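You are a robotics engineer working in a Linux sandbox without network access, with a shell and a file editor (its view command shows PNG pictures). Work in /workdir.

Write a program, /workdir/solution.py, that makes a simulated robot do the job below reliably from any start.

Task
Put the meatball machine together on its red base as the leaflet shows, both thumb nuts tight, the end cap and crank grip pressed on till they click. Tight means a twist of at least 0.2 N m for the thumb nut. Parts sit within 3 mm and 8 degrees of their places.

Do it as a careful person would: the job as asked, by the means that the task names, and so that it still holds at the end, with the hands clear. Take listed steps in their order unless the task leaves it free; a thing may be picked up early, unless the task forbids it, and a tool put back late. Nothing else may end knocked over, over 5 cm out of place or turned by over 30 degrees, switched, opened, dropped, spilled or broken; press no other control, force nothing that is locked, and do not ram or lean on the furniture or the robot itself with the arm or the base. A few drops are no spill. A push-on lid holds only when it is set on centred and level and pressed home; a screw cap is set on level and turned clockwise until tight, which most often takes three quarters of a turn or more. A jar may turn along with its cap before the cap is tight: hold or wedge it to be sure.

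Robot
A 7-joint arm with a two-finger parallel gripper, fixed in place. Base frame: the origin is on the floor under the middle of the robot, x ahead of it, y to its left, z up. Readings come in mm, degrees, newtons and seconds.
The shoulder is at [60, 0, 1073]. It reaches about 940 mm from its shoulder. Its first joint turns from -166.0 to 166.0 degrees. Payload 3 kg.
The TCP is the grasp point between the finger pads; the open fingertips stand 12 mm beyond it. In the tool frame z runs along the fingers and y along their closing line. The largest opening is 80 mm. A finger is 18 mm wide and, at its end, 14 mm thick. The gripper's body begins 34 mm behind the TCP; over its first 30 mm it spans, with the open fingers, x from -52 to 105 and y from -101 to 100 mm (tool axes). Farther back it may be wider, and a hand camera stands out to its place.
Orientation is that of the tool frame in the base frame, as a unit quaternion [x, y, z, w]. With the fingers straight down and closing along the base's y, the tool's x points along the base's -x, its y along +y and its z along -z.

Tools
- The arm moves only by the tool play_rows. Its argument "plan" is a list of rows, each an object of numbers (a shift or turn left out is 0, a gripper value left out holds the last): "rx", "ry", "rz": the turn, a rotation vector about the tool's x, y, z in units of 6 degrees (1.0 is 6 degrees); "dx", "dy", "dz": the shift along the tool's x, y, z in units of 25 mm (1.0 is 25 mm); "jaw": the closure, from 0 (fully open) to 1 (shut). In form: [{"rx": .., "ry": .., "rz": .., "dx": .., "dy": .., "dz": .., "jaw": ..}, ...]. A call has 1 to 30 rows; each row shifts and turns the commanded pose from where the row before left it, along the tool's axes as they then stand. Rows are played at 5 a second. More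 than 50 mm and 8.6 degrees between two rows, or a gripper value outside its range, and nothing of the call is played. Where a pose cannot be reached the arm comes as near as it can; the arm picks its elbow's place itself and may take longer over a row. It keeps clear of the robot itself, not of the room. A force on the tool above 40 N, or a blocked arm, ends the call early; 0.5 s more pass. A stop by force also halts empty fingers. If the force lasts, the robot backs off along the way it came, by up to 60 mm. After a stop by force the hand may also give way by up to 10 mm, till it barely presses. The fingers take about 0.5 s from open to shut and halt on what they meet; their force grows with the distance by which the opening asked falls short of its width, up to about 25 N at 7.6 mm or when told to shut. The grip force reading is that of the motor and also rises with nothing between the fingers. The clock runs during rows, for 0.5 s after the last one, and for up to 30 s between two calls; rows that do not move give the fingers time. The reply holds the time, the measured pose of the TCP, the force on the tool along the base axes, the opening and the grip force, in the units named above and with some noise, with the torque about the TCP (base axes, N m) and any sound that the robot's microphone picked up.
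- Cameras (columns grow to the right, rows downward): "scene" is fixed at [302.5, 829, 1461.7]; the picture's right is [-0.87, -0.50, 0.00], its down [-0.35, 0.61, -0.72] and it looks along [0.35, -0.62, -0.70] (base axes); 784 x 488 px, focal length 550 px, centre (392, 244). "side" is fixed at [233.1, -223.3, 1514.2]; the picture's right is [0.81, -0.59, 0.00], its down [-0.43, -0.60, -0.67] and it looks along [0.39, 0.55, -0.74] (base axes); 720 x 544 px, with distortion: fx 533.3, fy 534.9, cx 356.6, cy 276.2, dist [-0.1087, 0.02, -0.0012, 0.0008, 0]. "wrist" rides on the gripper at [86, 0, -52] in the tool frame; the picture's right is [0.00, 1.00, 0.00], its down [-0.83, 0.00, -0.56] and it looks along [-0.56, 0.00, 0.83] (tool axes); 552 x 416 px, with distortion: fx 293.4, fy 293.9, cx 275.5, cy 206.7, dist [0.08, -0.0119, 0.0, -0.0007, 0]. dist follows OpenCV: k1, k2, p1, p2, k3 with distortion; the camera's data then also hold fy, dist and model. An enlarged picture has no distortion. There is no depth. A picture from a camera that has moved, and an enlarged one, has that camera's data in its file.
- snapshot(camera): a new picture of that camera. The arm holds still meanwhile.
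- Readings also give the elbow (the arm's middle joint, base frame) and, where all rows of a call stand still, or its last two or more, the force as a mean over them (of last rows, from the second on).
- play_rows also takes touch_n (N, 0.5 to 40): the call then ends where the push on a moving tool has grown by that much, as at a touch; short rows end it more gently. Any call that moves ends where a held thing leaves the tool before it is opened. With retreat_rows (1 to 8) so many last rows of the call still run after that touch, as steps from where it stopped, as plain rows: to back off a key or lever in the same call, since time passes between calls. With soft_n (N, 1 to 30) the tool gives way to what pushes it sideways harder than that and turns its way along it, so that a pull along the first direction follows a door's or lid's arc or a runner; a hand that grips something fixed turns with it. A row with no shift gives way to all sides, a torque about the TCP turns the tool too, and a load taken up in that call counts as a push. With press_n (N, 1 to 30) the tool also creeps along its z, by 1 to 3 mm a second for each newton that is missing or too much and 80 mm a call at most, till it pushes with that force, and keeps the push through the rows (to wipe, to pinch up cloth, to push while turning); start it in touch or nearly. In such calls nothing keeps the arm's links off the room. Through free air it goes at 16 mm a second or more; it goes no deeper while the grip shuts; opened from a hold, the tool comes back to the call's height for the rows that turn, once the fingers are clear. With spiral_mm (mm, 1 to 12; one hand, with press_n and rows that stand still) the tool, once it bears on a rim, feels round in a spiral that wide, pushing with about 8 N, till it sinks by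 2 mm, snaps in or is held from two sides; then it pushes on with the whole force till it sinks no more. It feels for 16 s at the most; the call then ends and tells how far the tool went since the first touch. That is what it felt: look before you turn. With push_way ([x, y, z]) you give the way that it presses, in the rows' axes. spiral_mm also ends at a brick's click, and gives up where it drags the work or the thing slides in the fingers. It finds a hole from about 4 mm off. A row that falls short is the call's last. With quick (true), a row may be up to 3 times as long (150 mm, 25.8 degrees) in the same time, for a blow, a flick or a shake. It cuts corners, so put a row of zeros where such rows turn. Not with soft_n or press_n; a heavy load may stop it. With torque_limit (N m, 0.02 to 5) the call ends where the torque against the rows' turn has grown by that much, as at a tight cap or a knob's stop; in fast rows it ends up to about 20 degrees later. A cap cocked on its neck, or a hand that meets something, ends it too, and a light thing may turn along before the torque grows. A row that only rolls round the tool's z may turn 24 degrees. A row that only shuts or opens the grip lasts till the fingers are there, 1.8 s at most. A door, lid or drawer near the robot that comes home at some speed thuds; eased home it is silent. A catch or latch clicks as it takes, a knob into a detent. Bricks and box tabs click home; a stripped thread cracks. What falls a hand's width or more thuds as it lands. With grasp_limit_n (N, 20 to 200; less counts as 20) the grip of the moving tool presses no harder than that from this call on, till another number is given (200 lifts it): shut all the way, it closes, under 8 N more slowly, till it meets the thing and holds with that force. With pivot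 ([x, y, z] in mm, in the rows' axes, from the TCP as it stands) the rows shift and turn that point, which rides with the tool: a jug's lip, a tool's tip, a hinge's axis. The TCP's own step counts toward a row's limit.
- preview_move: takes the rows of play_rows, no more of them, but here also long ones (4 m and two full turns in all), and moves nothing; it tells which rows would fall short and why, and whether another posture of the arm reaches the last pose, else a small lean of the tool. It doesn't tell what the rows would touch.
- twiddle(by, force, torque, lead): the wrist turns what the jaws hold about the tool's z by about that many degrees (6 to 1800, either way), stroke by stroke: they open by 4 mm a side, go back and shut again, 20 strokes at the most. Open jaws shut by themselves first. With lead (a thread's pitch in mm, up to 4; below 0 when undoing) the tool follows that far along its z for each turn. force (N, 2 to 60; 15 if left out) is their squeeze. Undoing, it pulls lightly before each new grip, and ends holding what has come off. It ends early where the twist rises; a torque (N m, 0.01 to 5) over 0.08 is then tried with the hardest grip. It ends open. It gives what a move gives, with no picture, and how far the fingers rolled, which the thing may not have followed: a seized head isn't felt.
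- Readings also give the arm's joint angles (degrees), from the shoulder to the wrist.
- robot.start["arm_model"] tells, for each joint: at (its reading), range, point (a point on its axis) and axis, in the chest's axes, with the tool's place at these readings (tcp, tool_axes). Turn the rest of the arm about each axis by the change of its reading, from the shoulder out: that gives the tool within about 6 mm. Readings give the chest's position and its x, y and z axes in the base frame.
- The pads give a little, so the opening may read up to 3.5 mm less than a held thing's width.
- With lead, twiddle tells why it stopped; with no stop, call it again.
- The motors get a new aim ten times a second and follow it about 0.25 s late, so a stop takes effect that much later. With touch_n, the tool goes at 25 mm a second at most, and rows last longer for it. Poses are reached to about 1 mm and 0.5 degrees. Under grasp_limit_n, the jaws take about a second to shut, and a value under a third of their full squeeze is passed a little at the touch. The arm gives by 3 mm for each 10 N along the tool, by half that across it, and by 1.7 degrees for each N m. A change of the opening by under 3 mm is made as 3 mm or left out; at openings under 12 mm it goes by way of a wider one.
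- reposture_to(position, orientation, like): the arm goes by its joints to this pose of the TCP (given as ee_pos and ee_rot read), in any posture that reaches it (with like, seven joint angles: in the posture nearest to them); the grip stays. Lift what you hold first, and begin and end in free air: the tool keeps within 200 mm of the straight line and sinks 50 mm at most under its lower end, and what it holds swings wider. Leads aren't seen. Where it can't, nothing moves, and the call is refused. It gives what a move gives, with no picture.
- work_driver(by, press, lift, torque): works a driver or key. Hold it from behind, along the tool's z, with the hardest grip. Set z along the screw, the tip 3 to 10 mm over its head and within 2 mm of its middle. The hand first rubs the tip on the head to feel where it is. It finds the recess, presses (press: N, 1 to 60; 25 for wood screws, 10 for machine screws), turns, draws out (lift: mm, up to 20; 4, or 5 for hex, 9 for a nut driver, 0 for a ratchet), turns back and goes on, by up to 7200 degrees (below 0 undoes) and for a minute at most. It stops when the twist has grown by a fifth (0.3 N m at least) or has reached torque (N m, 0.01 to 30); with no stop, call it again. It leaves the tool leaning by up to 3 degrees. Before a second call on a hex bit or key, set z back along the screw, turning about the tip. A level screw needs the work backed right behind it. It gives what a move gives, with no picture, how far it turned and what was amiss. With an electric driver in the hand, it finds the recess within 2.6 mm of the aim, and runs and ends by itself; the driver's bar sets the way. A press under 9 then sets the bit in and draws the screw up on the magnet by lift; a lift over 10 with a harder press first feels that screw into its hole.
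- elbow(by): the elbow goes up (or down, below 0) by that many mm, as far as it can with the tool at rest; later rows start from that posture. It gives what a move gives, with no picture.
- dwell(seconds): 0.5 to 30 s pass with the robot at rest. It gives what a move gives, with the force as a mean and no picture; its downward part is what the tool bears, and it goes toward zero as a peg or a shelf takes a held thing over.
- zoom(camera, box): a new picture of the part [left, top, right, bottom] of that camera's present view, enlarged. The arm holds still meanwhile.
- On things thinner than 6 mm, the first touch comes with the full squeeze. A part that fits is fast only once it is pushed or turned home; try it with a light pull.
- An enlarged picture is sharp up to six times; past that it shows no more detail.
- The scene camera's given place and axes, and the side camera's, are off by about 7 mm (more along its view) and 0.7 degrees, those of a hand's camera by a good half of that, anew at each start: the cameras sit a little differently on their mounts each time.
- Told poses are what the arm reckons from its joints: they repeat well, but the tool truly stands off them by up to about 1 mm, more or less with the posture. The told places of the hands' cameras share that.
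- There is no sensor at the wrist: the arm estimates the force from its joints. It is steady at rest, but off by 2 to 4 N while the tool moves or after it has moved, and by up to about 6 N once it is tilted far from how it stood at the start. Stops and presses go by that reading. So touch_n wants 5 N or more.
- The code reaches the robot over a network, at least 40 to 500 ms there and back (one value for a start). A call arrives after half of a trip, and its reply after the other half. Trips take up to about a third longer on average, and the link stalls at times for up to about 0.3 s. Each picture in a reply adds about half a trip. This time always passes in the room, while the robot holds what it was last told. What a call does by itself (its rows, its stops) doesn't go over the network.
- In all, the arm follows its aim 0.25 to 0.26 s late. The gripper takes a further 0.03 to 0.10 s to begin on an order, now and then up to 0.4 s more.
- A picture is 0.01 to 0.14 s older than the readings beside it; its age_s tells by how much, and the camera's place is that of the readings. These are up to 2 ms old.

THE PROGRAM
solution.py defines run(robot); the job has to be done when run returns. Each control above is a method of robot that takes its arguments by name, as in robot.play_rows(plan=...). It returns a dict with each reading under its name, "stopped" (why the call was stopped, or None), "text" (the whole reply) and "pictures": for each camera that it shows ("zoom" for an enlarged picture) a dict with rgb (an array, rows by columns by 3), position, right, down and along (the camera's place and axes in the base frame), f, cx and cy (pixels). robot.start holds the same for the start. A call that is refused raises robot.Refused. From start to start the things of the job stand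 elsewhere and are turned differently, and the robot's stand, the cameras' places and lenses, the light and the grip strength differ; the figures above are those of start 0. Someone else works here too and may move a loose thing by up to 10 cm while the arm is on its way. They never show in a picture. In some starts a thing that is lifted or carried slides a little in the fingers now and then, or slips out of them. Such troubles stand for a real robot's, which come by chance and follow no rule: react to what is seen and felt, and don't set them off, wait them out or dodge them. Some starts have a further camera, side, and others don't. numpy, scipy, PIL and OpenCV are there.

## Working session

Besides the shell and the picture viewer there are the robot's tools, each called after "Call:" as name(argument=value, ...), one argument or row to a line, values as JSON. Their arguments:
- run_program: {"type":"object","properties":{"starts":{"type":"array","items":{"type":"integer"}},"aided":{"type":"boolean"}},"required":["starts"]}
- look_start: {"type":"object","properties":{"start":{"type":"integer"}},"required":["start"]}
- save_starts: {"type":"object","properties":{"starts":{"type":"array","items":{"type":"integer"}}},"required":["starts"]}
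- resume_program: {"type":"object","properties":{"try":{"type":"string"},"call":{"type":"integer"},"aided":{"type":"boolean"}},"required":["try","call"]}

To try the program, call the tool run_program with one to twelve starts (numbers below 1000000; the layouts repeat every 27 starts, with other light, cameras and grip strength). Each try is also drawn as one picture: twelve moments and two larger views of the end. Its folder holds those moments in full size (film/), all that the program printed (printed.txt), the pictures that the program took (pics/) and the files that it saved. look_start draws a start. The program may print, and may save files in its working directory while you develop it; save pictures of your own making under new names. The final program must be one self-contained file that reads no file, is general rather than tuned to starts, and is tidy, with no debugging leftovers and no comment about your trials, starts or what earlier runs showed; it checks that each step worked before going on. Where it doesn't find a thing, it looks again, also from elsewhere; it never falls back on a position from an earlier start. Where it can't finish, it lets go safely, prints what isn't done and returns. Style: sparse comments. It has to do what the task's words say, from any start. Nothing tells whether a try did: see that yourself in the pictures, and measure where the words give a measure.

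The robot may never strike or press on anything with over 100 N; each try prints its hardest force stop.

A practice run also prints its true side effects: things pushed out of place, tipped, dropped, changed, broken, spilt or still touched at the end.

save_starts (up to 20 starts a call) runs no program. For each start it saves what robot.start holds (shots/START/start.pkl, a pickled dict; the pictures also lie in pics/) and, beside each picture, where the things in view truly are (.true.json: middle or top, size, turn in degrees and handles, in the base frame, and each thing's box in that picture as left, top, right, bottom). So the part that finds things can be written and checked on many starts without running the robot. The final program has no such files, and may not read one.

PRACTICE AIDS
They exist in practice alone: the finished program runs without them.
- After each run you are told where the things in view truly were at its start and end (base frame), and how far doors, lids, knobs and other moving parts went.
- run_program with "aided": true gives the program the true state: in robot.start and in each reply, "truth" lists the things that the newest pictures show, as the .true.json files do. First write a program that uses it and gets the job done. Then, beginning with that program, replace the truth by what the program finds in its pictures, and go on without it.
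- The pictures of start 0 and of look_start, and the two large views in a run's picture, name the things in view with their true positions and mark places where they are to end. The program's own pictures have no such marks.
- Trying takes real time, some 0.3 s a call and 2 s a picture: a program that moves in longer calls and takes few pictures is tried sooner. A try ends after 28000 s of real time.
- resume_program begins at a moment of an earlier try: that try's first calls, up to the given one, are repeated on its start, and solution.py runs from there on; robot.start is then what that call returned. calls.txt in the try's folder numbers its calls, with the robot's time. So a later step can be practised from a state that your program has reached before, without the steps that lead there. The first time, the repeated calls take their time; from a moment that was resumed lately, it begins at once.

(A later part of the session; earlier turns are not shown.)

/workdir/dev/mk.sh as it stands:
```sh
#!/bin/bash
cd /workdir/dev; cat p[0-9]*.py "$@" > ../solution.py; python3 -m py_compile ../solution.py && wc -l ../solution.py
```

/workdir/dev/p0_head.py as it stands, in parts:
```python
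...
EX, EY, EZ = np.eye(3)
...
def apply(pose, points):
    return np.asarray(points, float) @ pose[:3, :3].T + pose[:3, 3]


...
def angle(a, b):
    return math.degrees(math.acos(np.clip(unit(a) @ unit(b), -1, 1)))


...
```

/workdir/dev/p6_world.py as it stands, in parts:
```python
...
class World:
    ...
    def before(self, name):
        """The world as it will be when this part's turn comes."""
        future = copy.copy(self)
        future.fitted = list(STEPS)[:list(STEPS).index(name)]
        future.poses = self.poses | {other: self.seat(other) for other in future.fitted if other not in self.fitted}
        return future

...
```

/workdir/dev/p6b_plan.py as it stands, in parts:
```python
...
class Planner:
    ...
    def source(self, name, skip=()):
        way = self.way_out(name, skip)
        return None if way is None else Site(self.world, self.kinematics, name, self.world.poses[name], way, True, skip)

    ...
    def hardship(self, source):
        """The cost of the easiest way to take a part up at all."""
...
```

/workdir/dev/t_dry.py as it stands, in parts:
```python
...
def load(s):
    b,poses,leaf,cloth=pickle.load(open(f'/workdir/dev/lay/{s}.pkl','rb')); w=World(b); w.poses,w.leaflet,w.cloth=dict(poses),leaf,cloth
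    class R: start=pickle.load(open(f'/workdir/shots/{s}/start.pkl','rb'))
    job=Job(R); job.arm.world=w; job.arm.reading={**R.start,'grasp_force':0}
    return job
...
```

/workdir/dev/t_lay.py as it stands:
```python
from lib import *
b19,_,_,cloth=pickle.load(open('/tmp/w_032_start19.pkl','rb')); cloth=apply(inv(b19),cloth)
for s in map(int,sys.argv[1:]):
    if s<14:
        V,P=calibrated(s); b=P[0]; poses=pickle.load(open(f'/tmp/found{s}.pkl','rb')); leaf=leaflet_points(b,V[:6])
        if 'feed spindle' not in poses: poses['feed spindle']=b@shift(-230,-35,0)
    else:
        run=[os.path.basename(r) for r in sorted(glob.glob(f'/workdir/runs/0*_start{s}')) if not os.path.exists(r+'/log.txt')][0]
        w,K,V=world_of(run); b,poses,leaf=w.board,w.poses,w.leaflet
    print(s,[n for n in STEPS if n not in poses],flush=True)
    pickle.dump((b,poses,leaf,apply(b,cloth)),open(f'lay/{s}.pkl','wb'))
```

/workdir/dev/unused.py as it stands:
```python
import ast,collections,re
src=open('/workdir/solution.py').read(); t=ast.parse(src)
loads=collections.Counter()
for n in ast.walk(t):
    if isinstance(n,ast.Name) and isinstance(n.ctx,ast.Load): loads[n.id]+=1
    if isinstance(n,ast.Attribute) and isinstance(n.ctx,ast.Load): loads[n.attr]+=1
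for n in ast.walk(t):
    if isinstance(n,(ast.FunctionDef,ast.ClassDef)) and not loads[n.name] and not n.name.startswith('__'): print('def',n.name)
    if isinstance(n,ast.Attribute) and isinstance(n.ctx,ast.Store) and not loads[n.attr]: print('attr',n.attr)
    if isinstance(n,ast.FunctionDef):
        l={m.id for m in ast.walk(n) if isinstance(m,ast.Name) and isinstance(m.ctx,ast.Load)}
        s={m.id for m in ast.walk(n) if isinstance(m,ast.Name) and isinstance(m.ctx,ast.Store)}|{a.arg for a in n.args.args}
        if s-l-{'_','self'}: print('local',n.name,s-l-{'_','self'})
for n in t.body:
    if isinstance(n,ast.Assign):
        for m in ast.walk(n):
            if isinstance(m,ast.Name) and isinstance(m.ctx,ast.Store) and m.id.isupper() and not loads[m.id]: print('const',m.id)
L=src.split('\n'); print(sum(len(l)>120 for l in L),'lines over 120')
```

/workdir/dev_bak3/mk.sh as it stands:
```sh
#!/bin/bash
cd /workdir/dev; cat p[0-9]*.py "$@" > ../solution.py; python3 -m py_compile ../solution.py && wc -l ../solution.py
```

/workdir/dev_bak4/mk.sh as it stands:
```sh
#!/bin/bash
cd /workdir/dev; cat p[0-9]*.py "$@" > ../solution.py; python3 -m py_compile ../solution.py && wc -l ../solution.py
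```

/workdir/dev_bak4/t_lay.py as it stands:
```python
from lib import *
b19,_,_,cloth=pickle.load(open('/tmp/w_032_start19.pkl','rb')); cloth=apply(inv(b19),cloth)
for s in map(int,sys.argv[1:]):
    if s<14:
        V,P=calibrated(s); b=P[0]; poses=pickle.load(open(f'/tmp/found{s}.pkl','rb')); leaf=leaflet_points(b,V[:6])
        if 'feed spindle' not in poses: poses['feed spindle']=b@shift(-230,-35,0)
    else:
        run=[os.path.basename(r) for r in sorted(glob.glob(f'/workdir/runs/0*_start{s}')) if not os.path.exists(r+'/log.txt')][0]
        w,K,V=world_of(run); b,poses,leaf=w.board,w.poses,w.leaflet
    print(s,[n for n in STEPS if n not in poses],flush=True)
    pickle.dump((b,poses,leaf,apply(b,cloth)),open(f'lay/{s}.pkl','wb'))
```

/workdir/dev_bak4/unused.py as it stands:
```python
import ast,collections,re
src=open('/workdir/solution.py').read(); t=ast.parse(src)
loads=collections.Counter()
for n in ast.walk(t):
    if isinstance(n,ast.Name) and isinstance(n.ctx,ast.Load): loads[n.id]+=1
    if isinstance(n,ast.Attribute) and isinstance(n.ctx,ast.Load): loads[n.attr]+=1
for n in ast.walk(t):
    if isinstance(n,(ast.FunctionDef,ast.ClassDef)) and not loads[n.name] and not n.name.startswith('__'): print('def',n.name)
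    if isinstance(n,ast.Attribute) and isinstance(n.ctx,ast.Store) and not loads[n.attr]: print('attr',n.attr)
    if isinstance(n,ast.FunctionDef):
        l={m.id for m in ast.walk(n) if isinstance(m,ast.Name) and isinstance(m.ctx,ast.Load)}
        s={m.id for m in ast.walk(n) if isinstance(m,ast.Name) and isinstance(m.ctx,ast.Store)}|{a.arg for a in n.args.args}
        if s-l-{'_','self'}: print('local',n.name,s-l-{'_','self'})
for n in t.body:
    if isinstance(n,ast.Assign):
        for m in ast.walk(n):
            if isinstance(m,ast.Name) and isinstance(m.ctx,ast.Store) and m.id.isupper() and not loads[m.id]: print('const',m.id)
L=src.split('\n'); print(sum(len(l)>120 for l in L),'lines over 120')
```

Call:
resume_program(
  try="036_start23",
  call=92,
  aided=true,
)

```text
start 23: the program ran to its end; ended at 241 s after 54 calls; force stops 0; side effects: none; picture: runs/039_start23/film.png
truly, at the start (base frame, mm): catch cup middle [181.0, 594.0, 767.0], turned 133.0 degrees; carrier plate middle [289.0, 515.0, 766.0], turned -45.0 degrees; nozzle middle [105.0, 805.0, 766.0], turned 123.0 degrees; die plate middle [31.0, 735.0, 764.0], turned -79.0 degrees; barrel middle [214.0, 699.0, 776.0], turned 70.0 degrees; feed spindle middle [352.0, 642.0, 781.0], turned 95.0 degrees; hopper middle [289.0, 783.0, 765.0], turned 161.0 degrees; bridge bar middle [242.0, 468.0, 766.0], turned -45.0 degrees; bearing bush middle [488.0, 685.0, 752.0], turned -39.0 degrees; crank middle [552.0, 528.0, 767.0], turned -122.0 degrees; thumb nut middle [352.0, 406.0, 757.0], turned 67.0 degrees; thumb nut middle [496.0, 577.0, 757.0], turned -122.0 degrees; end cap middle [453.0, 264.0, 758.0], turned -54.0 degrees; crank grip middle [488.0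, 331.0, 761.0], turned 100.0 degrees; machine base middle [364.0, 590.0, 844.0], turned -45.0 degrees; blue work board middle [339.0, 566.0, 760.0], turned -45.0 degrees
truly, at the end (base frame, mm): catch cup middle [181.0, 594.0, 767.0], turned 133.0 degrees; carrier plate middle [288.0, 514.0, 766.0], turned -45.0 degrees; nozzle middle [104.0, 804.0, 766.0], turned 123.0 degrees; die plate middle [31.0, 734.0, 764.0], turned -79.0 degrees; barrel middle [214.0, 699.0, 776.0], turned 70.0 degrees; feed spindle middle [591.0, 377.0, 765.0], turned 96.0 degrees; hopper middle [288.0, 783.0, 765.0], turned 161.0 degrees; bridge bar middle [241.0, 468.0, 766.0], turned -45.0 degrees; bearing bush middle [406.0, 339.0, 762.0], turned 134.0 degrees; crank middle [552.0, 527.0, 767.0], turned -122.0 degrees; thumb nut middle [352.0, 405.0, 757.0], turned 67.0 degrees; thumb nut middle [496.0, 576.0, 757.0], turned -122.0 degrees; end cap middle [452.0, 264.0, 758.0], turned -54.0 degrees; crank grip middle [487.0, 330.0, 761.0], turned 100.0 degrees; machine base middle [352.0, 578.0, 844.0], turned -45.0 degrees; blue work board middle [339.0, 565.0, 760.0], turned -45.0 degrees
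catch cup: dev stop
Stopped: the catch cup couldn't be fitted.
Not fitted: catch cup, carrier plate, nozzle, die plate, barrel, feed spindle, hopper, bridge bar, bearing bush, thumb nut 1, thumb nut 2, crank, end cap, crank grip.
fitted 0 robot 241 s, real 177 s
```

```bash
cd /workdir/runs/039_start23; cut -c1-200 log.txt | grep -v "reposture\|picture" | head -48
```

```text
[92 130s/0] RESUMED /workdir/runs/038_start23/state0092.pkl
[92 130s/0] ADVANCE catch cup grip force 0.1
[92 130s/53]   DRAG [-13.5 -13.4   0. ] False
[93 162s/80]     play_rows 1 {} (313.8 30.1 82.1 | -3.7 -18.6 yaw 79) F [0.2 2.2 1. ] Tz 0.09 w 54.8  
[97 166s/85]   sight True 0.53/1173 moved [ 0.1 -3.8  0.7] total [ 0.1 -3.8  0.7] -0.2
[98 167s/86]     play_rows 1 {'touch_n': 8} (-0.2 71.2 57.3 | 0.1 -13.0 yaw 90) F [-1.3  3.4  1. ] Tz 0.13 w 54.8  
[99 171s/89]     play_rows 14 {'touch_n': 8} (-0.9 70.8 17.4 | -0.0 -13.0 yaw 90) F [-1.7  0.9  1.4] Tz -0.08 w 54.8  
[100 174s/96]     play_rows 11 {'touch_n': 36} (0.1 51.8 17.2 | -0.1 -12.9 yaw 90) F [-0.5  2.7  0. ] Tz -0.02 w 54.8  
[101 174s/98]     play_rows 1 {} (-0.9 70.8 17.2 | -0.1 -13.1 yaw 90) F [-0.7  2.5  0.2] Tz 0.0 w 54.8  
[102 176s/100]     play_rows 8 {'touch_n': 15} (-0.9 70.1 57.2 | -0.1 -12.9 yaw 90) F [-2.5  2.7 -1. ] Tz 0.09 w 54.8  
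[102 176s/100]   DRAGGED [  1.  -22.8   0.7]
[102 176s/100] ADVANCE catch cup grip force 0.1
[102 176s/100] LOOK NEAR [-0. -0.  0.] missing []
[123 191s/117]   sight True 0.62/7701 moved [-1.1  4.2 -1. ] total [ -0.1 -18.5  -0.3] -0.3
[123 191s/117]   looked [] missing []
[123 191s/121]   TAKE bearing bush aside cost 6.0 w 24.0 open 38 tau 100 (21.1 160.1 1.7 | -6.3 83.7 yaw -16) q [ 39.  64.  33.  62. -38.  54.  24.]
[124 197s/125]     play_rows 1 {} (-38.0 -19.5 299.0 | 18.0 14.5 yaw 47) F [-1.3  2.4 -1.4] Tz -0.15 w 37.8  
[127 202s/130]   resting 28 37 27 31 34 37 33 26 37 57 43 70 (20.5 161.0 1.9 | -6.2 83.8 yaw 22) err [-0.4  0.8 -0.3] tilt 90
[128 207s/134]     play_rows 12 {'touch_n': 8} (18.2 174.3 37.6 | -0.1 10.3 yaw -84) F [-2.6  1.2  1.4] Tz -0.02 w 37.8  
[129 207s/134]   resting 70 68 (20.3 161.2 1.9 | -6.2 83.8 yaw 20) err [-0.5  1.1 -0.3] tilt 90
[130 208s/135]     play_rows 1 {'touch_n': 8} (17.9 174.6 33.4 | -0.1 10.2 yaw -84) F [-1.   1.2  0. ] Tz -0.03 w 37.8  
[131 210s/136]     play_rows 8 {'touch_n': 8} (18.2 179.7 9.6 | -0.1 10.2 yaw -84) F [-1.8  3.3 -0.9] Tz 0.0 w 37.8  
[132 211s/137]     play_rows 1 {} (18.3 179.8 9.9 | -0.1 10.2 yaw -84) F [-1.7  3.2 -0.9] Tz 0.01 w 23.0  
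[133 214s/141]     play_rows 11 {'touch_n': 15} (18.1 179.0 60.2 | -0.1 10.2 yaw -84) F [-2.4  2.8 -3.1] Tz -0.22 w 23.0  
[133 214s/141]   grasped w 23.0 force 25.9
[134 214s/142]   hold q 73 73 moved [-0.3  0.   0.2] rot [-0.  -0.1  0. ] (20.1 160.9 52.5 | -6.1 83.9 yaw 17) err [-0.   1.4  0.3] tilt 90
[137 222s/153]   brought, open 38 (211.1 -136.4 79.6 | -0.2 -9.8 yaw 90) q [  46.   18.   -2.  135.    1.   38. -181.]
[138 222s/153]   hold q 69 69 moved [ 0.  -0.7  0.1] rot [ 0.3 -0.1 -0.4] (210.5 -118.1 71.9 | -0.1 -89.9 yaw 171) err [-0.2 -1.7 -0.1] tilt 90
[139 225s/157]     play_rows 11 {'touch_n': 8} (210.9 -136.5 27.1 | 0.1 -9.7 yaw 89) F [-3.1  2.9  1.6] Tz 0.17 w 23.0  
[140 227s/160]     play_rows 5 {'touch_n': 8} (210.7 -136.6 19.5 | 0.1 -9.6 yaw 89) F [-1.6  1.2  5.7] Tz 0.19 w 23.0  
[141 228s/162]     play_rows 1 {} (210.7 -136.6 19.5 | 0.0 -9.7 yaw 89) F [-0.8  1.6  1.2] Tz 0.09 w 38.0  
[142 231s/164]     play_rows 13 {'touch_n': 8} (211.2 -136.6 79.6 | 0.0 -9.7 yaw 89) F [-0.7  1.1 -2.3] Tz -0.01 w 38.0  
[143 231s/166]   resting 28 34 24 24 30 31 29 32 35 42 43 67 (208.0 -118.2 10.3 | -0.7 -88.9 yaw -98) err [-0.7 -1.1 -1.5] tilt 90
[143 231s/166] ADVANCE catch cup grip force 0.0
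[143 231s/171]   TROUBLE in advance dev stop
[143 231s/171] RECOVER
[144 239s/176]     dwell 0 {'seconds': 0.5} (210.7 -136.6 79.2 | -0.0 -9.8 yaw 89) F [ 0.1  0.6 -1.2] Tz -0.02 w 38.0  
[145 240s/177]     play_rows 1 {'touch_n': 25} (210.9 -136.8 80.3 | 0.0 -9.7 yaw 89) F [-0.3  2.2 -1.2] Tz -0.04 w 38.0  
```

```bash
cd /workdir/dev; ./mk.sh; python3 unused.py; cp ../solution.py final_v3.txt; grep -c "Dev\." ../solution.py
```

```text
2440 ../solution.py
0 lines over 120
0
```

Call:
run_program(
  starts=[50,24],
)

```text
start 50: the program ran to its end; ended at 1166 s after 720 calls; force stops 0; side effects: none; picture: runs/040_start50/film.png
truly, at the start (base frame, mm): catch cup middle [181.0, 594.0, 767.0], turned 133.0 degrees; carrier plate middle [289.0, 515.0, 766.0], turned -45.0 degrees; nozzle middle [105.0, 805.0, 766.0], turned 123.0 degrees; die plate middle [31.0, 735.0, 764.0], turned -79.0 degrees; barrel middle [214.0, 699.0, 776.0], turned 70.0 degrees; feed spindle middle [352.0, 642.0, 781.0], turned 95.0 degrees; hopper middle [289.0, 783.0, 765.0], turned 161.0 degrees; bridge bar middle [242.0, 468.0, 766.0], turned -45.0 degrees; bearing bush middle [488.0, 685.0, 752.0], turned -39.0 degrees; crank middle [552.0, 528.0, 767.0], turned -122.0 degrees; thumb nut middle [352.0, 406.0, 757.0], turned 67.0 degrees; thumb nut middle [496.0, 577.0, 757.0], turned -122.0 degrees; end cap middle [453.0, 264.0, 758.0], turned -54.0 degrees; crank grip middle [488.0, 331.0, 761.0], turned 100.0 degrees
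truly, at the end (base frame, mm): catch cup middle [339.0, 580.0, 783.0], turned 96.0 degrees; carrier plate middle [338.0, 579.0, 826.0], turned -52.0 degrees; nozzle middle [338.0, 581.0, 830.0], turned 69.0 degrees; die plate middle [338.0, 581.0, 844.0], turned 131.0 degrees; barrel middle [337.0, 581.0, 865.0], turned 62.0 degrees; feed spindle middle [338.0, 580.0, 904.0], turned -50.0 degrees; hopper middle [337.0, 581.0, 898.0], turned -59.0 degrees; bridge bar middle [339.0, 580.0, 922.0], turned -51.0 degrees; bearing bush middle [339.0, 580.0, 931.0], turned 118.0 degrees; crank middle [361.0, 554.0, 959.0], turned -50.0 degrees; thumb nut middle [380.0, 528.0, 933.0], turned 112.0 degrees; thumb nut middle [297.0, 631.0, 933.0], turned -14.0 degrees; end cap middle [340.0, 579.0, 963.0], turned 76.0 degrees; crank grip middle [382.0, 529.0, 971.0], turned 24.0 degrees; machine base middle [339.0, 580.0, 844.0], turned -52.0 degrees; blue work board middle [339.0, 565.0, 760.0], turned -45.0 degrees
The machine is put together.

start 24: the program ran to its end; ended at 1223 s after 668 calls; force stops 0; side effects: none; picture: runs/040_start24/film.png
truly, at the start (base frame, mm): catch cup middle [419.0, 379.0, 764.0], turned -139.0 degrees; carrier plate middle [518.0, 60.0, 766.0], turned -90.0 degrees; nozzle middle [518.0, 407.0, 766.0], turned -88.0 degrees; die plate middle [645.0, 365.0, 759.0], turned 72.0 degrees; barrel middle [520.0, 248.0, 776.0], turned -104.0 degrees; feed spindle middle [681.0, 181.0, 765.0], turned 22.0 degrees; hopper middle [694.0, 254.0, 765.0], turned -26.0 degrees; bridge bar middle [452.0, 60.0, 766.0], turned -90.0 degrees; bearing bush middle [440.0, -110.0, 762.0], turned -6.0 degrees; crank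 middle [681.0, -191.0, 767.0], turned 177.0 degrees; thumb nut middle [659.0, -85.0, 757.0], turned 141.0 degrees; thumb nut middle [731.0, -1.0, 757.0], turned -24.0 degrees; end cap middle [420.0, -239.0, 748.0], turned -177.0 degrees; crank grip middle [767.0, -77.0, 751.0], turned -17.0 degrees; machine base middle [625.0, 60.0, 844.0], turned -90.0 degrees; blue work board middle [590.0, 60.0, 760.0], turned -90.0 degrees
truly, at the end (base frame, mm): catch cup middle [625.0, 62.0, 783.0], turned -122.0 degrees; carrier plate middle [625.0, 62.0, 826.0], turned 91.0 degrees; nozzle middle [625.0, 63.0, 830.0], turned 123.0 degrees; die plate middle [625.0, 63.0, 844.0], turned -1.0 degrees; barrel middle [625.0, 63.0, 865.0], turned 122.0 degrees; feed spindle middle [625.0, 62.0, 904.0], turned -89.0 degrees; hopper middle [624.0, 63.0, 898.0], turned -174.0 degrees; bridge bar middle [625.0, 61.0, 922.0], turned 91.0 degrees; bearing bush middle [625.0, 62.0, 931.0], turned -58.0 degrees; crank middle [625.0, 29.0, 959.0], turned -90.0 degrees; thumb nut middle [624.0, 127.0, 933.0], turned 38.0 degrees; thumb nut middle [626.0, -5.0, 933.0], turned 2.0 degrees; end cap middle [625.0, 61.0, 963.0], turned -130.0 degrees; crank grip middle [625.0, -5.0, 971.0], turned -34.0 degrees; machine base middle [625.0, 61.0, 844.0], turned -89.0 degrees; blue work board middle [590.0, 60.0, 760.0], turned -90.0 degrees
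The machine is put together.
```

```bash
cmp /workdir/solution.py /workdir/dev/final_v3.txt && echo same
```

```text
same
```

Call:
run_program(
  starts=[25,26],
)

```text
start 25: the program ran to its end; ended at 1098 s after 627 calls; force stops 0; side effects: none; picture: runs/041_start25/film.png
truly, at the start (base frame, mm): catch cup middle [19.0, 773.0, 767.0], turned -48.0 degrees; carrier plate middle [218.0, 515.0, 766.0], turned -45.0 degrees; nozzle middle [-11.0, 591.0, 756.0], turned 63.0 degrees; die plate middle [119.0, 605.0, 759.0], turned 59.0 degrees; barrel middle [182.0, 682.0, 776.0], turned 173.0 degrees; feed spindle middle [75.0, 580.0, 765.0], turned 64.0 degrees; hopper middle [219.0, 795.0, 765.0], turned 39.0 degrees; bridge bar middle [171.0, 468.0, 766.0], turned -45.0 degrees; bearing bush middle [259.0, 304.0, 752.0], turned -49.0 degrees; crank middle [419.0, 501.0, 772.0], turned 100.0 degrees; thumb nut middle [322.0, 418.0, 757.0], turned 19.0 degrees; thumb nut middle [353.0, 375.0, 757.0], turned -65.0 degrees; end cap middle [448.0, 325.0, 758.0], turned 173.0 degrees; crank grip middle [468.0, 580.0, 761.0], turned -122.0 degrees; blue work board middle [269.0, 566.0, 760.0], turned -45.0 degrees; machine base middle [293.0, 590.0, 844.0], turned -45.0 degrees
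truly, at the end (base frame, mm): catch cup middle [294.0, 590.0, 783.0], turned -152.0 degrees; carrier plate middle [294.0, 590.0, 826.0], turned -45.0 degrees; nozzle middle [295.0, 589.0, 830.0], turned 169.0 degrees; die plate middle [295.0, 589.0, 844.0], turned -48.0 degrees; barrel middle [295.0, 590.0, 865.0], turned 157.0 degrees; feed spindle middle [294.0, 589.0, 904.0], turned -43.0 degrees; hopper middle [295.0, 590.0, 898.0], turned 4.0 degrees; bridge bar middle [294.0, 589.0, 922.0], turned -45.0 degrees; bearing bush middle [295.0, 590.0, 932.0], turned -118.0 degrees; crank middle [319.0, 567.0, 959.0], turned -43.0 degrees; thumb nut middle [340.0, 543.0, 933.0], turned -12.0 degrees; thumb nut middle [247.0, 636.0, 933.0], turned -58.0 degrees; end cap middle [295.0, 589.0, 963.0], turned -80.0 degrees; crank grip middle [343.0, 544.0, 971.0], turned -31.0 degrees; machine base middle [294.0, 589.0, 844.0], turned -45.0 degrees; blue work board middle [269.0, 566.0, 760.0], turned -45.0 degrees
The machine is put together.

start 26: the program ran to its end; ended at 1003 s after 544 calls; force stops 0; side effects: none; picture: runs/041_start26/film.png
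truly, at the start (base frame, mm): catch cup middle [226.0, 594.0, 767.0], turned -45.0 degrees; carrier plate middle [359.0, 515.0, 766.0], turned -45.0 degrees; nozzle middle [179.0, 760.0, 766.0], turned 105.0 degrees; die plate middle [124.0, 592.0, 754.0], turned -44.0 degrees; barrel middle [297.0, 665.0, 776.0], turned -45.0 degrees; feed spindle middle [278.0, 630.0, 765.0], turned -146.0 degrees; hopper middle [350.0, 746.0, 765.0], turned -45.0 degrees; bridge bar middle [313.0, 468.0, 766.0], turned -45.0 degrees; bearing bush middle [509.0, 648.0, 762.0], turned 43.0 degrees; crank middle [679.0, 463.0, 767.0], turned -27.0 degrees; thumb nut middle [624.0, 551.0, 757.0], turned 119.0 degrees; thumb nut middle [588.0, 429.0, 757.0], turned 65.0 degrees; end cap middle [476.0, 226.0, 748.0], turned -179.0 degrees; crank grip middle [583.0, 584.0, 761.0], turned -13.0 degrees
truly, at the end (base frame, mm): catch cup middle [452.0, 550.0, 783.0], turned 109.0 degrees; carrier plate middle [358.0, 511.0, 766.0], turned -41.0 degrees; nozzle middle [179.0, 760.0, 766.0], turned 105.0 degrees; die plate middle [124.0, 592.0, 754.0], turned -44.0 degrees; barrel middle [297.0, 665.0, 776.0], turned -45.0 degrees; feed spindle middle [451.0, 393.0, 765.0], turned 150.0 degrees; hopper middle [350.0, 746.0, 765.0], turned -45.0 degrees; bridge bar middle [605.0, 323.0, 754.0], turned 31.0 degrees; bearing bush middle [506.0, 337.0, 762.0], turned 110.0 degrees; crank middle [679.0, 463.0, 767.0], turned -27.0 degrees; thumb nut middle [625.0, 551.0, 757.0], turned 119.0 degrees; thumb nut middle [588.0, 429.0, 757.0], turned 65.0 degrees; end cap middle [476.0, 226.0, 748.0], turned -179.0 degrees; crank grip middle [584.0, 584.0, 761.0], turned -13.0 degrees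; machine base middle [451.0, 550.0, 844.0], turned -35.0 degrees; blue work board middle [410.0, 566.0, 760.0], turned -45.0 degrees
catch cup: no way was found to take the crank grip
catch cup: no way was found to take the crank grip
Stopped: the carrier plate couldn't be fitted.
Not fitted: carrier plate, nozzle, die plate, barrel, feed spindle, hopper, bridge bar, bearing bush, thumb nut 1, thumb nut 2, crank, end cap, crank grip.
```

View /workdir/runs/041_start26/film.png

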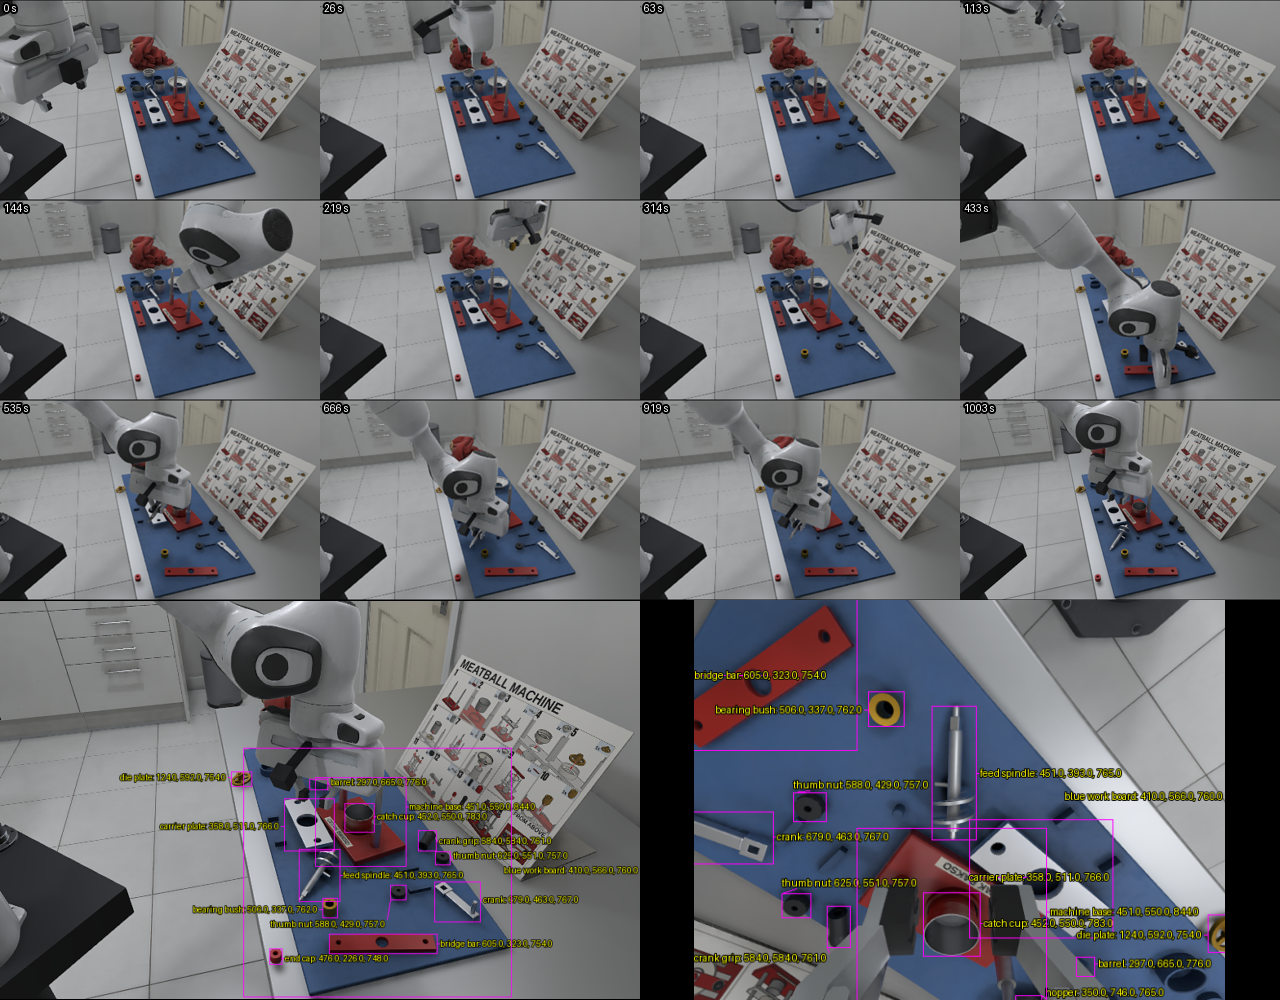

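Call:
save_starts(
  starts=[24,25,26],
)

```text
shots/24: start.pkl, pics/000_scene.true.json, pics/000_wrist.true.json, pics/000_side.true.json
shots/25: start.pkl, pics/000_scene.true.json, pics/000_wrist.true.json, pics/000_side.true.json
shots/26: start.pkl, pics/000_scene.true.json, pics/000_wrist.true.json, pics/000_side.true.json
```

```bash
cd /workdir/runs/041_start26; cat printed.txt; awk '{print $1,$2,$4}' calls.txt | awk '{if($3!=p){printf "%s:%s(%s) ",$1,substr($3,1,4),$2}; p=$3}' | fold -w 200 | head -30; cd /workdir/dev; sed -n 1,80p lib.py
```

```text
catch cup: no way was found to take the crank grip
catch cup: no way was found to take the crank grip
Stopped: the carrier plate couldn't be fitted.
Not fitted: carrier plate, nozzle, die plate, barrel, feed spindle, hopper, bridge bar, bearing bush, thumb nut 1, thumb nut 2, crank, end cap, crank grip.
1:repo(5.1) 2:zoom(5.5) 6:repo(12.8) 7:zoom(13.1) 11:repo(17.2) 12:zoom(17.4) 16:repo(20.7) 17:zoom(21.0) 21:repo(25.9) 22:zoom(26.2) 26:repo(30.2) 27:zoom(30.4) 31:repo(40.5) 32:zoom(40.8) 36:repo(43
.3) 38:zoom(46.2) 42:repo(50.5) 44:zoom(52.0) 48:repo(54.8) 50:zoom(57.1) 54:repo(62.9) 56:zoom(66.4) 60:repo(70.0) 61:zoom(70.3) 65:repo(75.7) 66:zoom(76.0) 70:repo(80.1) 71:zoom(80.4) 75:play(113.4)
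 76:repo(117.0) 78:zoom(118.5) 79:play(120.4) 85:repo(135.9) 86:zoom(136.1) 90:repo(140.1) 91:zoom(140.4) 95:repo(144.1) 96:zoom(144.3) 100:repo(148.1) 101:zoom(148.3) 105:repo(152.3) 106:zoom(152.5) 
110:repo(159.5) 111:zoom(159.7) 115:repo(163.1) 116:zoom(163.4) 120:repo(167.3) 121:zoom(167.6) 125:repo(172.8) 126:zoom(173.0) 130:repo(176.5) 131:zoom(176.8) 135:play(197.2) 136:repo(201.3) 138:zoom
(202.8) 139:play(207.5) 140:zoom(207.8) 141:play(209.0) 146:zoom(216.7) 147:repo(219.3) 150:zoom(223.9) 151:play(227.1) 155:zoom(233.7) 156:dwel(265.1) 157:repo(266.9) 159:zoom(269.3) 163:repo(274.2) 
164:zoom(274.4) 168:repo(278.3) 169:zoom(278.6) 173:repo(281.7) 174:zoom(282.0) 178:dwel(314.4) 179:repo(316.3) 180:zoom(316.6) 184:repo(321.5) 185:zoom(321.7) 189:repo(325.6) 190:zoom(325.8) 194:repo
(329.8) 195:zoom(330.0) 199:play(340.3) 200:repo(343.0) 202:zoom(344.6) 203:play(348.9) 204:zoom(349.2) 205:play(350.4) 209:zoom(357.7) 210:repo(359.6) 213:zoom(366.6) 214:play(367.8) 218:zoom(377.9) 
219:play(380.5) 223:zoom(391.1) 224:play(403.7) 225:repo(405.0) 228:zoom(410.8) 229:play(414.4) 230:zoom(414.6) 231:play(415.8) 235:zoom(422.9) 236:repo(425.0) 239:zoom(430.1) 240:play(433.2) 244:zoom
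(439.9) 245:play(446.7) 246:repo(448.5) 249:zoom(453.5) 250:play(457.3) 251:zoom(457.5) 252:play(458.7) 256:zoom(465.8) 257:repo(468.2) 260:zoom(471.9) 261:play(475.0) 265:zoom(481.7) 266:play(488.9) 
267:repo(490.2) 268:zoom(490.5) 269:play(494.4) 270:zoom(494.6) 271:play(496.0) 275:zoom(502.8) 276:repo(504.1) 277:zoom(504.4) 278:play(507.5) 282:zoom(514.1) 283:play(520.1) 284:repo(521.2) 285:zoom
(521.5) 286:play(525.3) 287:zoom(525.6) 288:play(526.8) 292:zoom(533.9) 293:repo(535.5) 295:zoom(536.9) 296:play(540.1) 300:zoom(546.7) 301:play(553.2) 302:repo(554.3) 303:zoom(554.5) 304:play(558.4) 
305:zoom(558.7) 306:play(559.8) 310:zoom(566.7) 311:repo(567.9) 312:zoom(568.2) 313:play(571.4) 317:zoom(577.9) 318:play(584.6) 319:repo(585.8) 320:zoom(586.0) 321:play(589.8) 322:zoom(590.1) 323:play
(591.3) 327:zoom(598.2) 328:repo(599.6) 329:zoom(599.8) 330:play(603.0) 334:zoom(609.7) 335:play(615.9) 336:repo(617.0) 337:zoom(617.3) 338:play(621.1) 339:zoom(621.4) 340:play(622.6) 344:zoom(629.4) 
345:repo(630.7) 346:zoom(631.0) 347:play(634.1) 351:zoom(640.7) 352:play(647.5) 353:repo(648.6) 354:zoom(648.9) 355:play(652.8) 356:zoom(653.0) 357:play(654.4) 361:zoom(661.2) 362:repo(662.5) 363:zoom
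(662.8) 364:play(665.9) 368:zoom(672.6) 369:play(679.0) 370:repo(680.1) 371:zoom(680.6) 372:play(684.4) 373:zoom(684.7) 374:play(685.9) 378:zoom(692.9) 379:repo(694.2) 380:zoom(694.5) 381:play(697.7) 
385:zoom(704.3) 386:play(711.2) 387:repo(712.3) 388:zoom(712.6) 389:play(716.4) 390:zoom(716.7) 391:play(717.9) 395:zoom(724.7) 396:repo(726.0) 397:zoom(726.2) 398:play(729.4) 402:zoom(736.1) 403:play
(742.8) 404:repo(743.9) 405:zoom(744.1) 406:play(748.0) 407:zoom(748.2) 408:play(749.4) 412:zoom(756.2) 413:repo(757.5) 414:zoom(757.8) 415:play(761.0) 419:zoom(767.8) 420:play(774.5) 421:repo(775.6) 
422:zoom(775.9) 423:play(779.7) 424:zoom(780.0) 425:play(781.2) 429:zoom(787.8) 430:repo(789.3) 431:zoom(789.5) 432:play(792.8) 436:zoom(799.6) 437:play(806.4) 438:repo(807.8) 439:zoom(808.0) 440:play
(811.9) 441:zoom(812.2) 442:play(813.4) 446:zoom(820.2) 447:repo(821.6) 448:zoom(821.9) 449:play(825.1) 453:zoom(831.7) 454:play(838.8) 455:repo(839.9) 456:zoom(840.1) 457:play(844.0) 458:zoom(844.2) 
459:play(845.4) 463:zoom(852.7) 464:repo(854.0) 465:zoom(854.3) 466:play(857.5) 470:zoom(864.9) 471:play(871.9) 472:repo(873.1) 473:zoom(873.4) 474:play(877.2) 475:zoom(877.5) 476:play(878.7) 480:zoom
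(885.7) 481:repo(887.4) 483:zoom(888.9) 484:play(892.0) 488:zoom(899.1) 489:play(905.8) 490:repo(907.0) 491:zoom(907.2) 492:play(911.1) 493:zoom(911.3) 494:play(912.5) 498:zoom(919.3) 499:repo(921.0) 
501:zoom(922.5) 502:play(925.7) 506:zoom(932.6) 507:play(939.6) 508:repo(940.8) 509:zoom(941.0) 510:play(944.9) 511:zoom(945.2) 512:play(946.4) 516:zoom(953.4) 517:repo(954.7) 518:zoom(954.9) 519:play
(958.1) 523:zoom(965.0) 524:play(971.8) 525:repo(972.9) 526:zoom(973.2) 527:play(977.0) 528:zoom(977.3) 529:play(978.5) 533:zoom(985.2) 534:repo(986.8) 536:zoom(988.3) 537:play(991.5) 541:zoom(998.1) 
542:dwel(1000.2) 543:play(1001.2) 544:repo(1002.5) import pickle,glob,sys,time,json,os
for f in sorted(glob.glob('/workdir/dev/p[0-9]*.py')): exec(compile(open(f).read(),f,'exec'))
sys.path.insert(0,'/workdir/dev'); from mont import mont
np.set_printoptions(precision=2,suppress=True,linewidth=170)
def draw(v,items,step=1.5,col=(0,255,0)):
    S=2; im=cv2.resize(v.rgb,None,fx=S,fy=S,interpolation=cv2.INTER_CUBIC)
    for sh,T in items:
        for u in v.outline(sh,T,step)[1]: cv2.circle(im,tuple(np.round((u*S+.5)*4).astype(int).tolist()),4,col,-1,cv2.LINE_AA,2)
    return cv2.resize(im,None,fx=1/S,fy=1/S,interpolation=cv2.INTER_AREA)
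def truth(s):
    T={}
    for f in glob.glob(f'/workdir/shots/{s}/pics/*.true.json'):
        for t in json.load(open(f))['things']: T[(t['name'],tuple(t['centre']))]=t
    return list(T.values())
def true_base(s):
    c=[t for t in truth(s) if t['name']=='carrier plate'][0]
    return shift(c['centre'][0],c['centre'][1],750)@turn(EZ,c['yaw'])@shift(0,107,0)
def mkview(d,mount):
    T=d['told']
    v=View(dict(rgb=d['rgb'],right=T[:3,0],down=T[:3,1],along=T[:3,2],position=T[:3,3],f=d['focal'][0],fy=d['focal'][1],cx=d['centre'][0],cy=d['centre'][1]),mount)
    v.blockers=[(fingers(round(d['width'])),d['tool'])]; v.tag=d['tag']; v.tool=d['tool']
    return v
def survey(s):
    D=pickle.load(open(glob.glob(f'/workdir/runs/00[67]_start{s}/survey.pkl')[0],'rb'))
    m=Mount(); return D['base'],[mkview(d,m) for d in D['views']],m
def ringfit(shape,sets,slack=.5):
    """per lathe vertex: dr,dz"""
    R=[]
    for V,T in sets:
        for v in V:
            rows=v.evidence([(shape,T)],2.5)
            if len(rows)<5: continue
            st=descend(rows,rows[:,3:6],np.full(3,8.0),np.zeros(3),np.zeros(3),[.7,.5,.5])
            rows[:,7:11]-=(rows[:,3:6]@st)[:,None]
            rows[:,:3]=apply(inv(T),rows[:,:3]); rows[:,3:6]=rows[:,3:6]@T[:3,:3]; R.append(rows)
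    R=np.concatenate(R)
    for so in (*shape.solids,*shape.holes):
        if isinstance(so,Lathe):
            d=R[:,:2]-so.at[:2]; r=np.hypot(*d.T)
            for r0,z0 in so.outline:
                k=(abs(r-r0)<.01)&(abs(R[:,2]-z0)<.01)
                if k.sum()<20: continue
                J=np.c_[np.sum(d[k]/r[k,None]*R[k,3:5],1),R[k,5]]
                st=descend(R[k],J,np.full(2,1.),np.zeros(2),np.zeros(2),np.geomspace(1.2,slack*.7,20))
                print(f'  at {so.at[0]:.0f} r {r0:.1f} z {z0:.1f} -> {r0+st[0]:.2f} {z0+st[1]:.2f} n {k.sum()} agree {agreement(R[k],J@st,slack).max(1).mean():.2f}')
        elif isinstance(so,Block):
            for z0 in (so.lo[2],so.hi[2]):
                k=(abs(R[:,2]-z0)<.01)&np.all((R[:,:2]>so.lo[:2]-.01)&(R[:,:2]<so.hi[:2]+.01),1)&np.any((abs(R[:,:2]-so.lo[:2])<.01)|(abs(R[:,:2]-so.hi[:2])<.01),1)
                if k.sum()<20: continue
                J=np.c_[(abs(R[k,0]-so.lo[0])<.01)*R[k,3],(abs(R[k,0]-so.hi[0])<.01)*R[k,3],(abs(R[k,1]-so.lo[1])<.01)*R[k,4],(abs(R[k,1]-so.hi[1])<.01)*R[k,4],R[k,5]]
                st=descend(R[k],J,np.full(5,1.),np.zeros(5),np.zeros(5),np.geomspace(1.2,slack*.7,20))
                print('  block',so.lo,so.hi,'z',z0,'->',np.r_[so.lo[0],so.hi[0],so.lo[1],so.hi[1],z0]+st,k.sum(),f'{agreement(R[k],J@st,slack).max(1).mean():.2f}')
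def calibrated(s):
    b0,V,m=survey(s); P,m.fix=pickle.load(open(f'/tmp/cal{s}.pkl','rb')); return V,P
def loadv(run,n):
    m=pickle.load(open(f'/workdir/runs/{run}/v{n:03d}.pkl','rb')); mt=Mount(); mt.fix=m['fix']
    m['rgb']=cv2.imdecode(m['png'],1); v=mkview(m,mt)
    w=World(m.get('board',m['base'])); w.base=m['base']; w.poses=dict(m['poses']); w.fitted=list(m['fitted'])
    if m['held']: v.blockers.append((shape_of(m['held'][0]),m['tool']@m['held'][1]))
    return v,w,m
def mkjob(run,n):
    """a Job as it stood at picture n"""
    import re
    v,w,m=loadv(run,n); S=pickle.load(open(sorted(glob.glob(f'/workdir/runs/{run}/state*.pkl'))[0],'rb')); w.leaflet=S['clutter']; w.cloth=S.get('cloth',w.cloth)
    class R: start=S['start']
    job=Job(R); arm=job.arm; arm.world=w; arm.held=m['held']; arm.mount.fix=m['fix']
    arm.reading={**S['start'],'joint angles':m['q'],'width':m['width'],'ee_pos':m['tool'][:3,3],'ee_rot':Rotation.from_matrix(m['tool'][:3,:3]).as_quat()}; arm.aim=arm.pose
    return job,v,m
def vat(run,call):
    import re
    return [int(m[2]) for l in open(f'/workdir/runs/{run}/log.txt') if (m:=re.match(r'\[(\d+) .*picture v(\d+)',l)) and int(m[1])<=call][-1]
def shots_of(run,mount):
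    """the views of a run without the wrapper: {last call: View}"""
    from PIL import Image
    S=pickle.load(open(f'/workdir/shots/{run.split("start")[1]}/start.pkl','rb'))
    cam=inv(pose_of(S))@View(S['pictures']['wrist'],Mount()).told
    groups=[]
    for f in sorted(glob.glob(f'/workdir/runs/{run}/pics/*_zoom.json')):
        n=int(os.path.basename(f).split('_')[0]); d=json.load(open(f)); d['rgb']=np.array(Image.open(f[:-4]+'png').convert('RGB'))
        if groups and np.linalg.norm(np.subtract(groups[-1][1][0]['position'],d['position']))<0.7 and np.linalg.norm(np.subtract(groups[-1][1][0]['along'],d['along']))<0.005: groups[-1][0]=n; groups[-1][1].append(d)
```

```bash
cd /workdir/dev; export OMP_NUM_THREADS=1 OPENBLAS_NUM_THREADS=1; timeout 300 python3 t_lay.py 26; cat > t_b26.py <<'EOF'
from t_dry import *
job=load(26); w=job.world; K=job.arm.kinematics
for n,p in w.poses.items():
    l=inv(w.base)@p; print(n,l[:3,3].round(),'tilt',round(angle(l[:3,2],EZ)),'axis',l[:3,2].round(2))
lf=apply(inv(w.base),w.leaflet); print('leaflet', lf[lf[:,2]<0][[0,-1]].round()); print('shoulder',apply(inv(w.base),K.shoulder).round())
P=Planner(w,K)
for n in ('bearing bush','crank grip','thumb nut 1','thumb nut 2'):
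    later=Planner(w.before(n),K); print(n,'now',P.hardship(P.source(n)),'later',later.hardship(later.source(n)))
print('base now', apply(inv(w.board),np.array([451,550,750.])))
EOF
timeout 200 python3 t_b26.py
```

```text
26 []
hopper [-170.   50.    0.] tilt 0 axis [-0. -0.  1.]
die plate [-222. -216.   -6.] tilt 14 axis [-0.01 -0.23  0.97]
nozzle [-301.  -61.    1.] tilt 0 axis [-0. -0.  1.]
barrel [-150.  -45.    0.] tilt 0 axis [-0. -0.  1.]
catch cup [-150. -145.   -1.] tilt 0 axis [-0. -0.  1.]
bearing bush [12. 93. -1.] tilt 0 axis [-0. -0.  1.]
thumb nut 1 [162. 106.  -1.] tilt 0 axis [-0. -0.  1.]
thumb nut 2 [222.  -6.  -1.] tilt 0 axis [-0. -0.  1.]
end cap [ 286. -229.    6.] tilt 177 axis [ 0.03  0.04 -1.  ]
crank grip [124.  85.   8.] tilt 86 axis [-0.65  0.76  0.06]
crank [232.  73.  -1.] tilt 5 axis [ 0.02 -0.08  1.  ]
feed spindle [-195. -101.   27.] tilt 102 axis [ 0.93  0.3  -0.21]
carrier plate [  -0. -107.   12.] tilt 0 axis [-0. -0.  1.]
bridge bar [  -0. -173.   11.] tilt 0 axis [-0. -0.  1.]
leaflet [[-191.  150.   -9.]
 [ 231.  224.   -3.]]
shoulder [ 151. -682.  323.]
bearing bush now inf later inf
crank grip now 7.291661167162632 later inf
thumb nut 1 now 2.5659179505605954 later 2.5659179505605954
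thumb nut 2 now 1.5772964576559017 later 1.5772964576559017
base now [ 39.53 -16.76  -0.18]
```

```bash
cd /workdir/dev; sed -n 293,396p p8_job.py
```

```text
    def check_hold(self, margin, also=()):
        """Measures how the part sits in the fingers, as it may have slid or swung. Returns the picture."""
        (name, hold), tool = self.arm.held, self.arm.pose
        kind, others = kind_of(name), self.world.things()
        view = self.arm.picture(np.array([*box_points(SHAPES[kind], tool @ hold, margin), *also]))
        axes = tool @ shift(0, 0, 3)

        def fitted(axis, degrees, spread):
            start = axes @ turn(axis, degrees) @ inv(axes) @ tool @ hold
            pose = fit([(SHAPES[kind], start)], [view], spread, others, axes, play=0.1) @ start
            return quality(kind, pose, [view], others), pose

        swings = [(EY, degrees, (3, 8, 3, 5, 1, 5)) for degrees in (0, 12, -12, 25, -25, 45, -45, 70, -70)]
        twists = [(axis, degrees, (8, 8, 8, 4, 4, 4)) for degrees in (9, -9, 20, -20) for axis in (EZ, EX)]
        best = fitted(EY, 0, (1, 3, 1, 1, 0.4, 1))
        for axis, degrees, spread in swings + twists * (kind == 'feed spindle'):
            if best[0] < 0.45 or not degrees:
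                other = fitted(axis, degrees, spread)
                best = other if other[0] > best[0] + 0.04 else best
        if best[0] < 0.25:
            raise Trouble(f"the {kind} isn't seen in the fingers")
        self.arm.held = name, inv(tool) @ best[1]
        view.blockers.append((SHAPES[kind], best[1]))
        return view

    def stand_for(self, goal, final):
        """Where the hand has to be to set the part down as it is held, and the way up from there."""
        name, hold = self.arm.held
        turns = likenesses(kind_of(name))
        site, grip = self.planner.target(name, goal, final), Grip(0, inv(hold), self.arm.width + 1.5)
        site.least = -1.5 if final else 0
        return site.stand(grip, turns[:1]) or site.stand(grip, turns)

    def bring(self, goal, final):
        """Carries the held part to above a goal. Returns how it will sit there, and the opening that lets it go."""
        for _ in range(2):
            if stand := self.stand_for(goal, final):
                with contextlib.suppress(Refusal):
                    self.arm.travel(stand.posture)
                    return stand.tool @ self.arm.held[1], stand.opening
        raise Trouble(f"the {kind_of(self.arm.held[0])} can't be set down as it is held")

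    def let_go(self, opening):
        arm = self.arm
        self.world.poses[arm.held[0]], arm.held = arm.carried, None
        arm.jaws(opening)
        arm.back_out(8)

    def lay_down(self, goal):
        arm, name = self.arm, self.arm.held[0]
        goal, opening = self.bring(goal, False)
        with contextlib.suppress(Trouble):
            self.check_hold(10)
        tool = goal @ inv(arm.held[1])
        if not alike(tool, shift(-60 * EZ) @ arm.pose, 15, 12):
            raise Trouble(f'the {kind_of(name)} has swung in the fingers')
        if not arm.creep(shift(8 * EZ) @ tool):
            arm.creep(shift(-2 * EZ) @ tool, speed=10)
        self.let_go(opening)
        view = arm.picture(box_points(shape_of(name), self.world.poses[name], 25))
        self.scout.resting(name, [view], (5, 5, 8, 4, 4, 1))

    def set_aside(self):
        """Lays the held part down: from a little height if the fingers are in the way, at worst just as it is held."""
        name, now = self.arm.held[0], self.arm.carried
        for as_held, height in ((False, 0), (False, 5), (True, 0), (True, 8), (True, 20)):
            for pose in itertools.islice(self.planner.resting_poses(name, now, as_held=as_held), 40):
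                if self.stand_for(shift(height * EZ) @ pose, False):
                    self.lay_down(shift(height * EZ) @ pose)
                    return
        raise Trouble(f'there is no place to lay the {kind_of(name)} down')

    def gates(self, name, goal, views):
        """The poses in which a part passes into each of its mates, from where the pictures show them."""
        world, gates = self.world, []
        before = world.base
        self.scout.confirm_machine(views)
        for mate, height in STEPS[name].gates.items():
            point = np.array([*STEPS[name].seat[:2], height])
            if mate == 'base':
                point = apply(world.base, point)
            else:
                pose, others = world.poses[mate], world.things((mate,))
                move = fit([(shape_of(mate), pose)], views, (0.5, 0.5, 0.3, 0.8, 0.8, 0.2), others, pose, play=0.1)
                pose = world.poses[mate] = move @ pose
                point = apply(pose, point - STEPS[mate].seat)
            gates.append(frame((world.base @ inv(before) @ goal)[:3, :3], point))
        return gates

    def line_up(self, name, goal):
        """Hovers with the held part just over its mate, till pictures show it to be in line."""
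        arm, shape = self.arm, shape_of(name)
        views = [self.check_hold(6, box_points(shape, goal, 30))]
        for _ in range(4):
            gates = self.gates(name, goal, views[-2:])
            goal, hover = gates[0], shift(7 * EZ) @ gates[0] @ inv(arm.held[1])
            distance, twist = gap(arm.pose, hover)
            if distance < 1.4 and twist < 1 and len(views) > 1:
                break
            if twist > 15:
                raise Trouble(f'the {kind_of(name)} has swung in the fingers')
            if distance > 12:
                arm.creep(frame(hover[:3, :3], (*hover[:2, 3], max(arm.pose[2, 3], hover[2, 3]))), clear=True)
```

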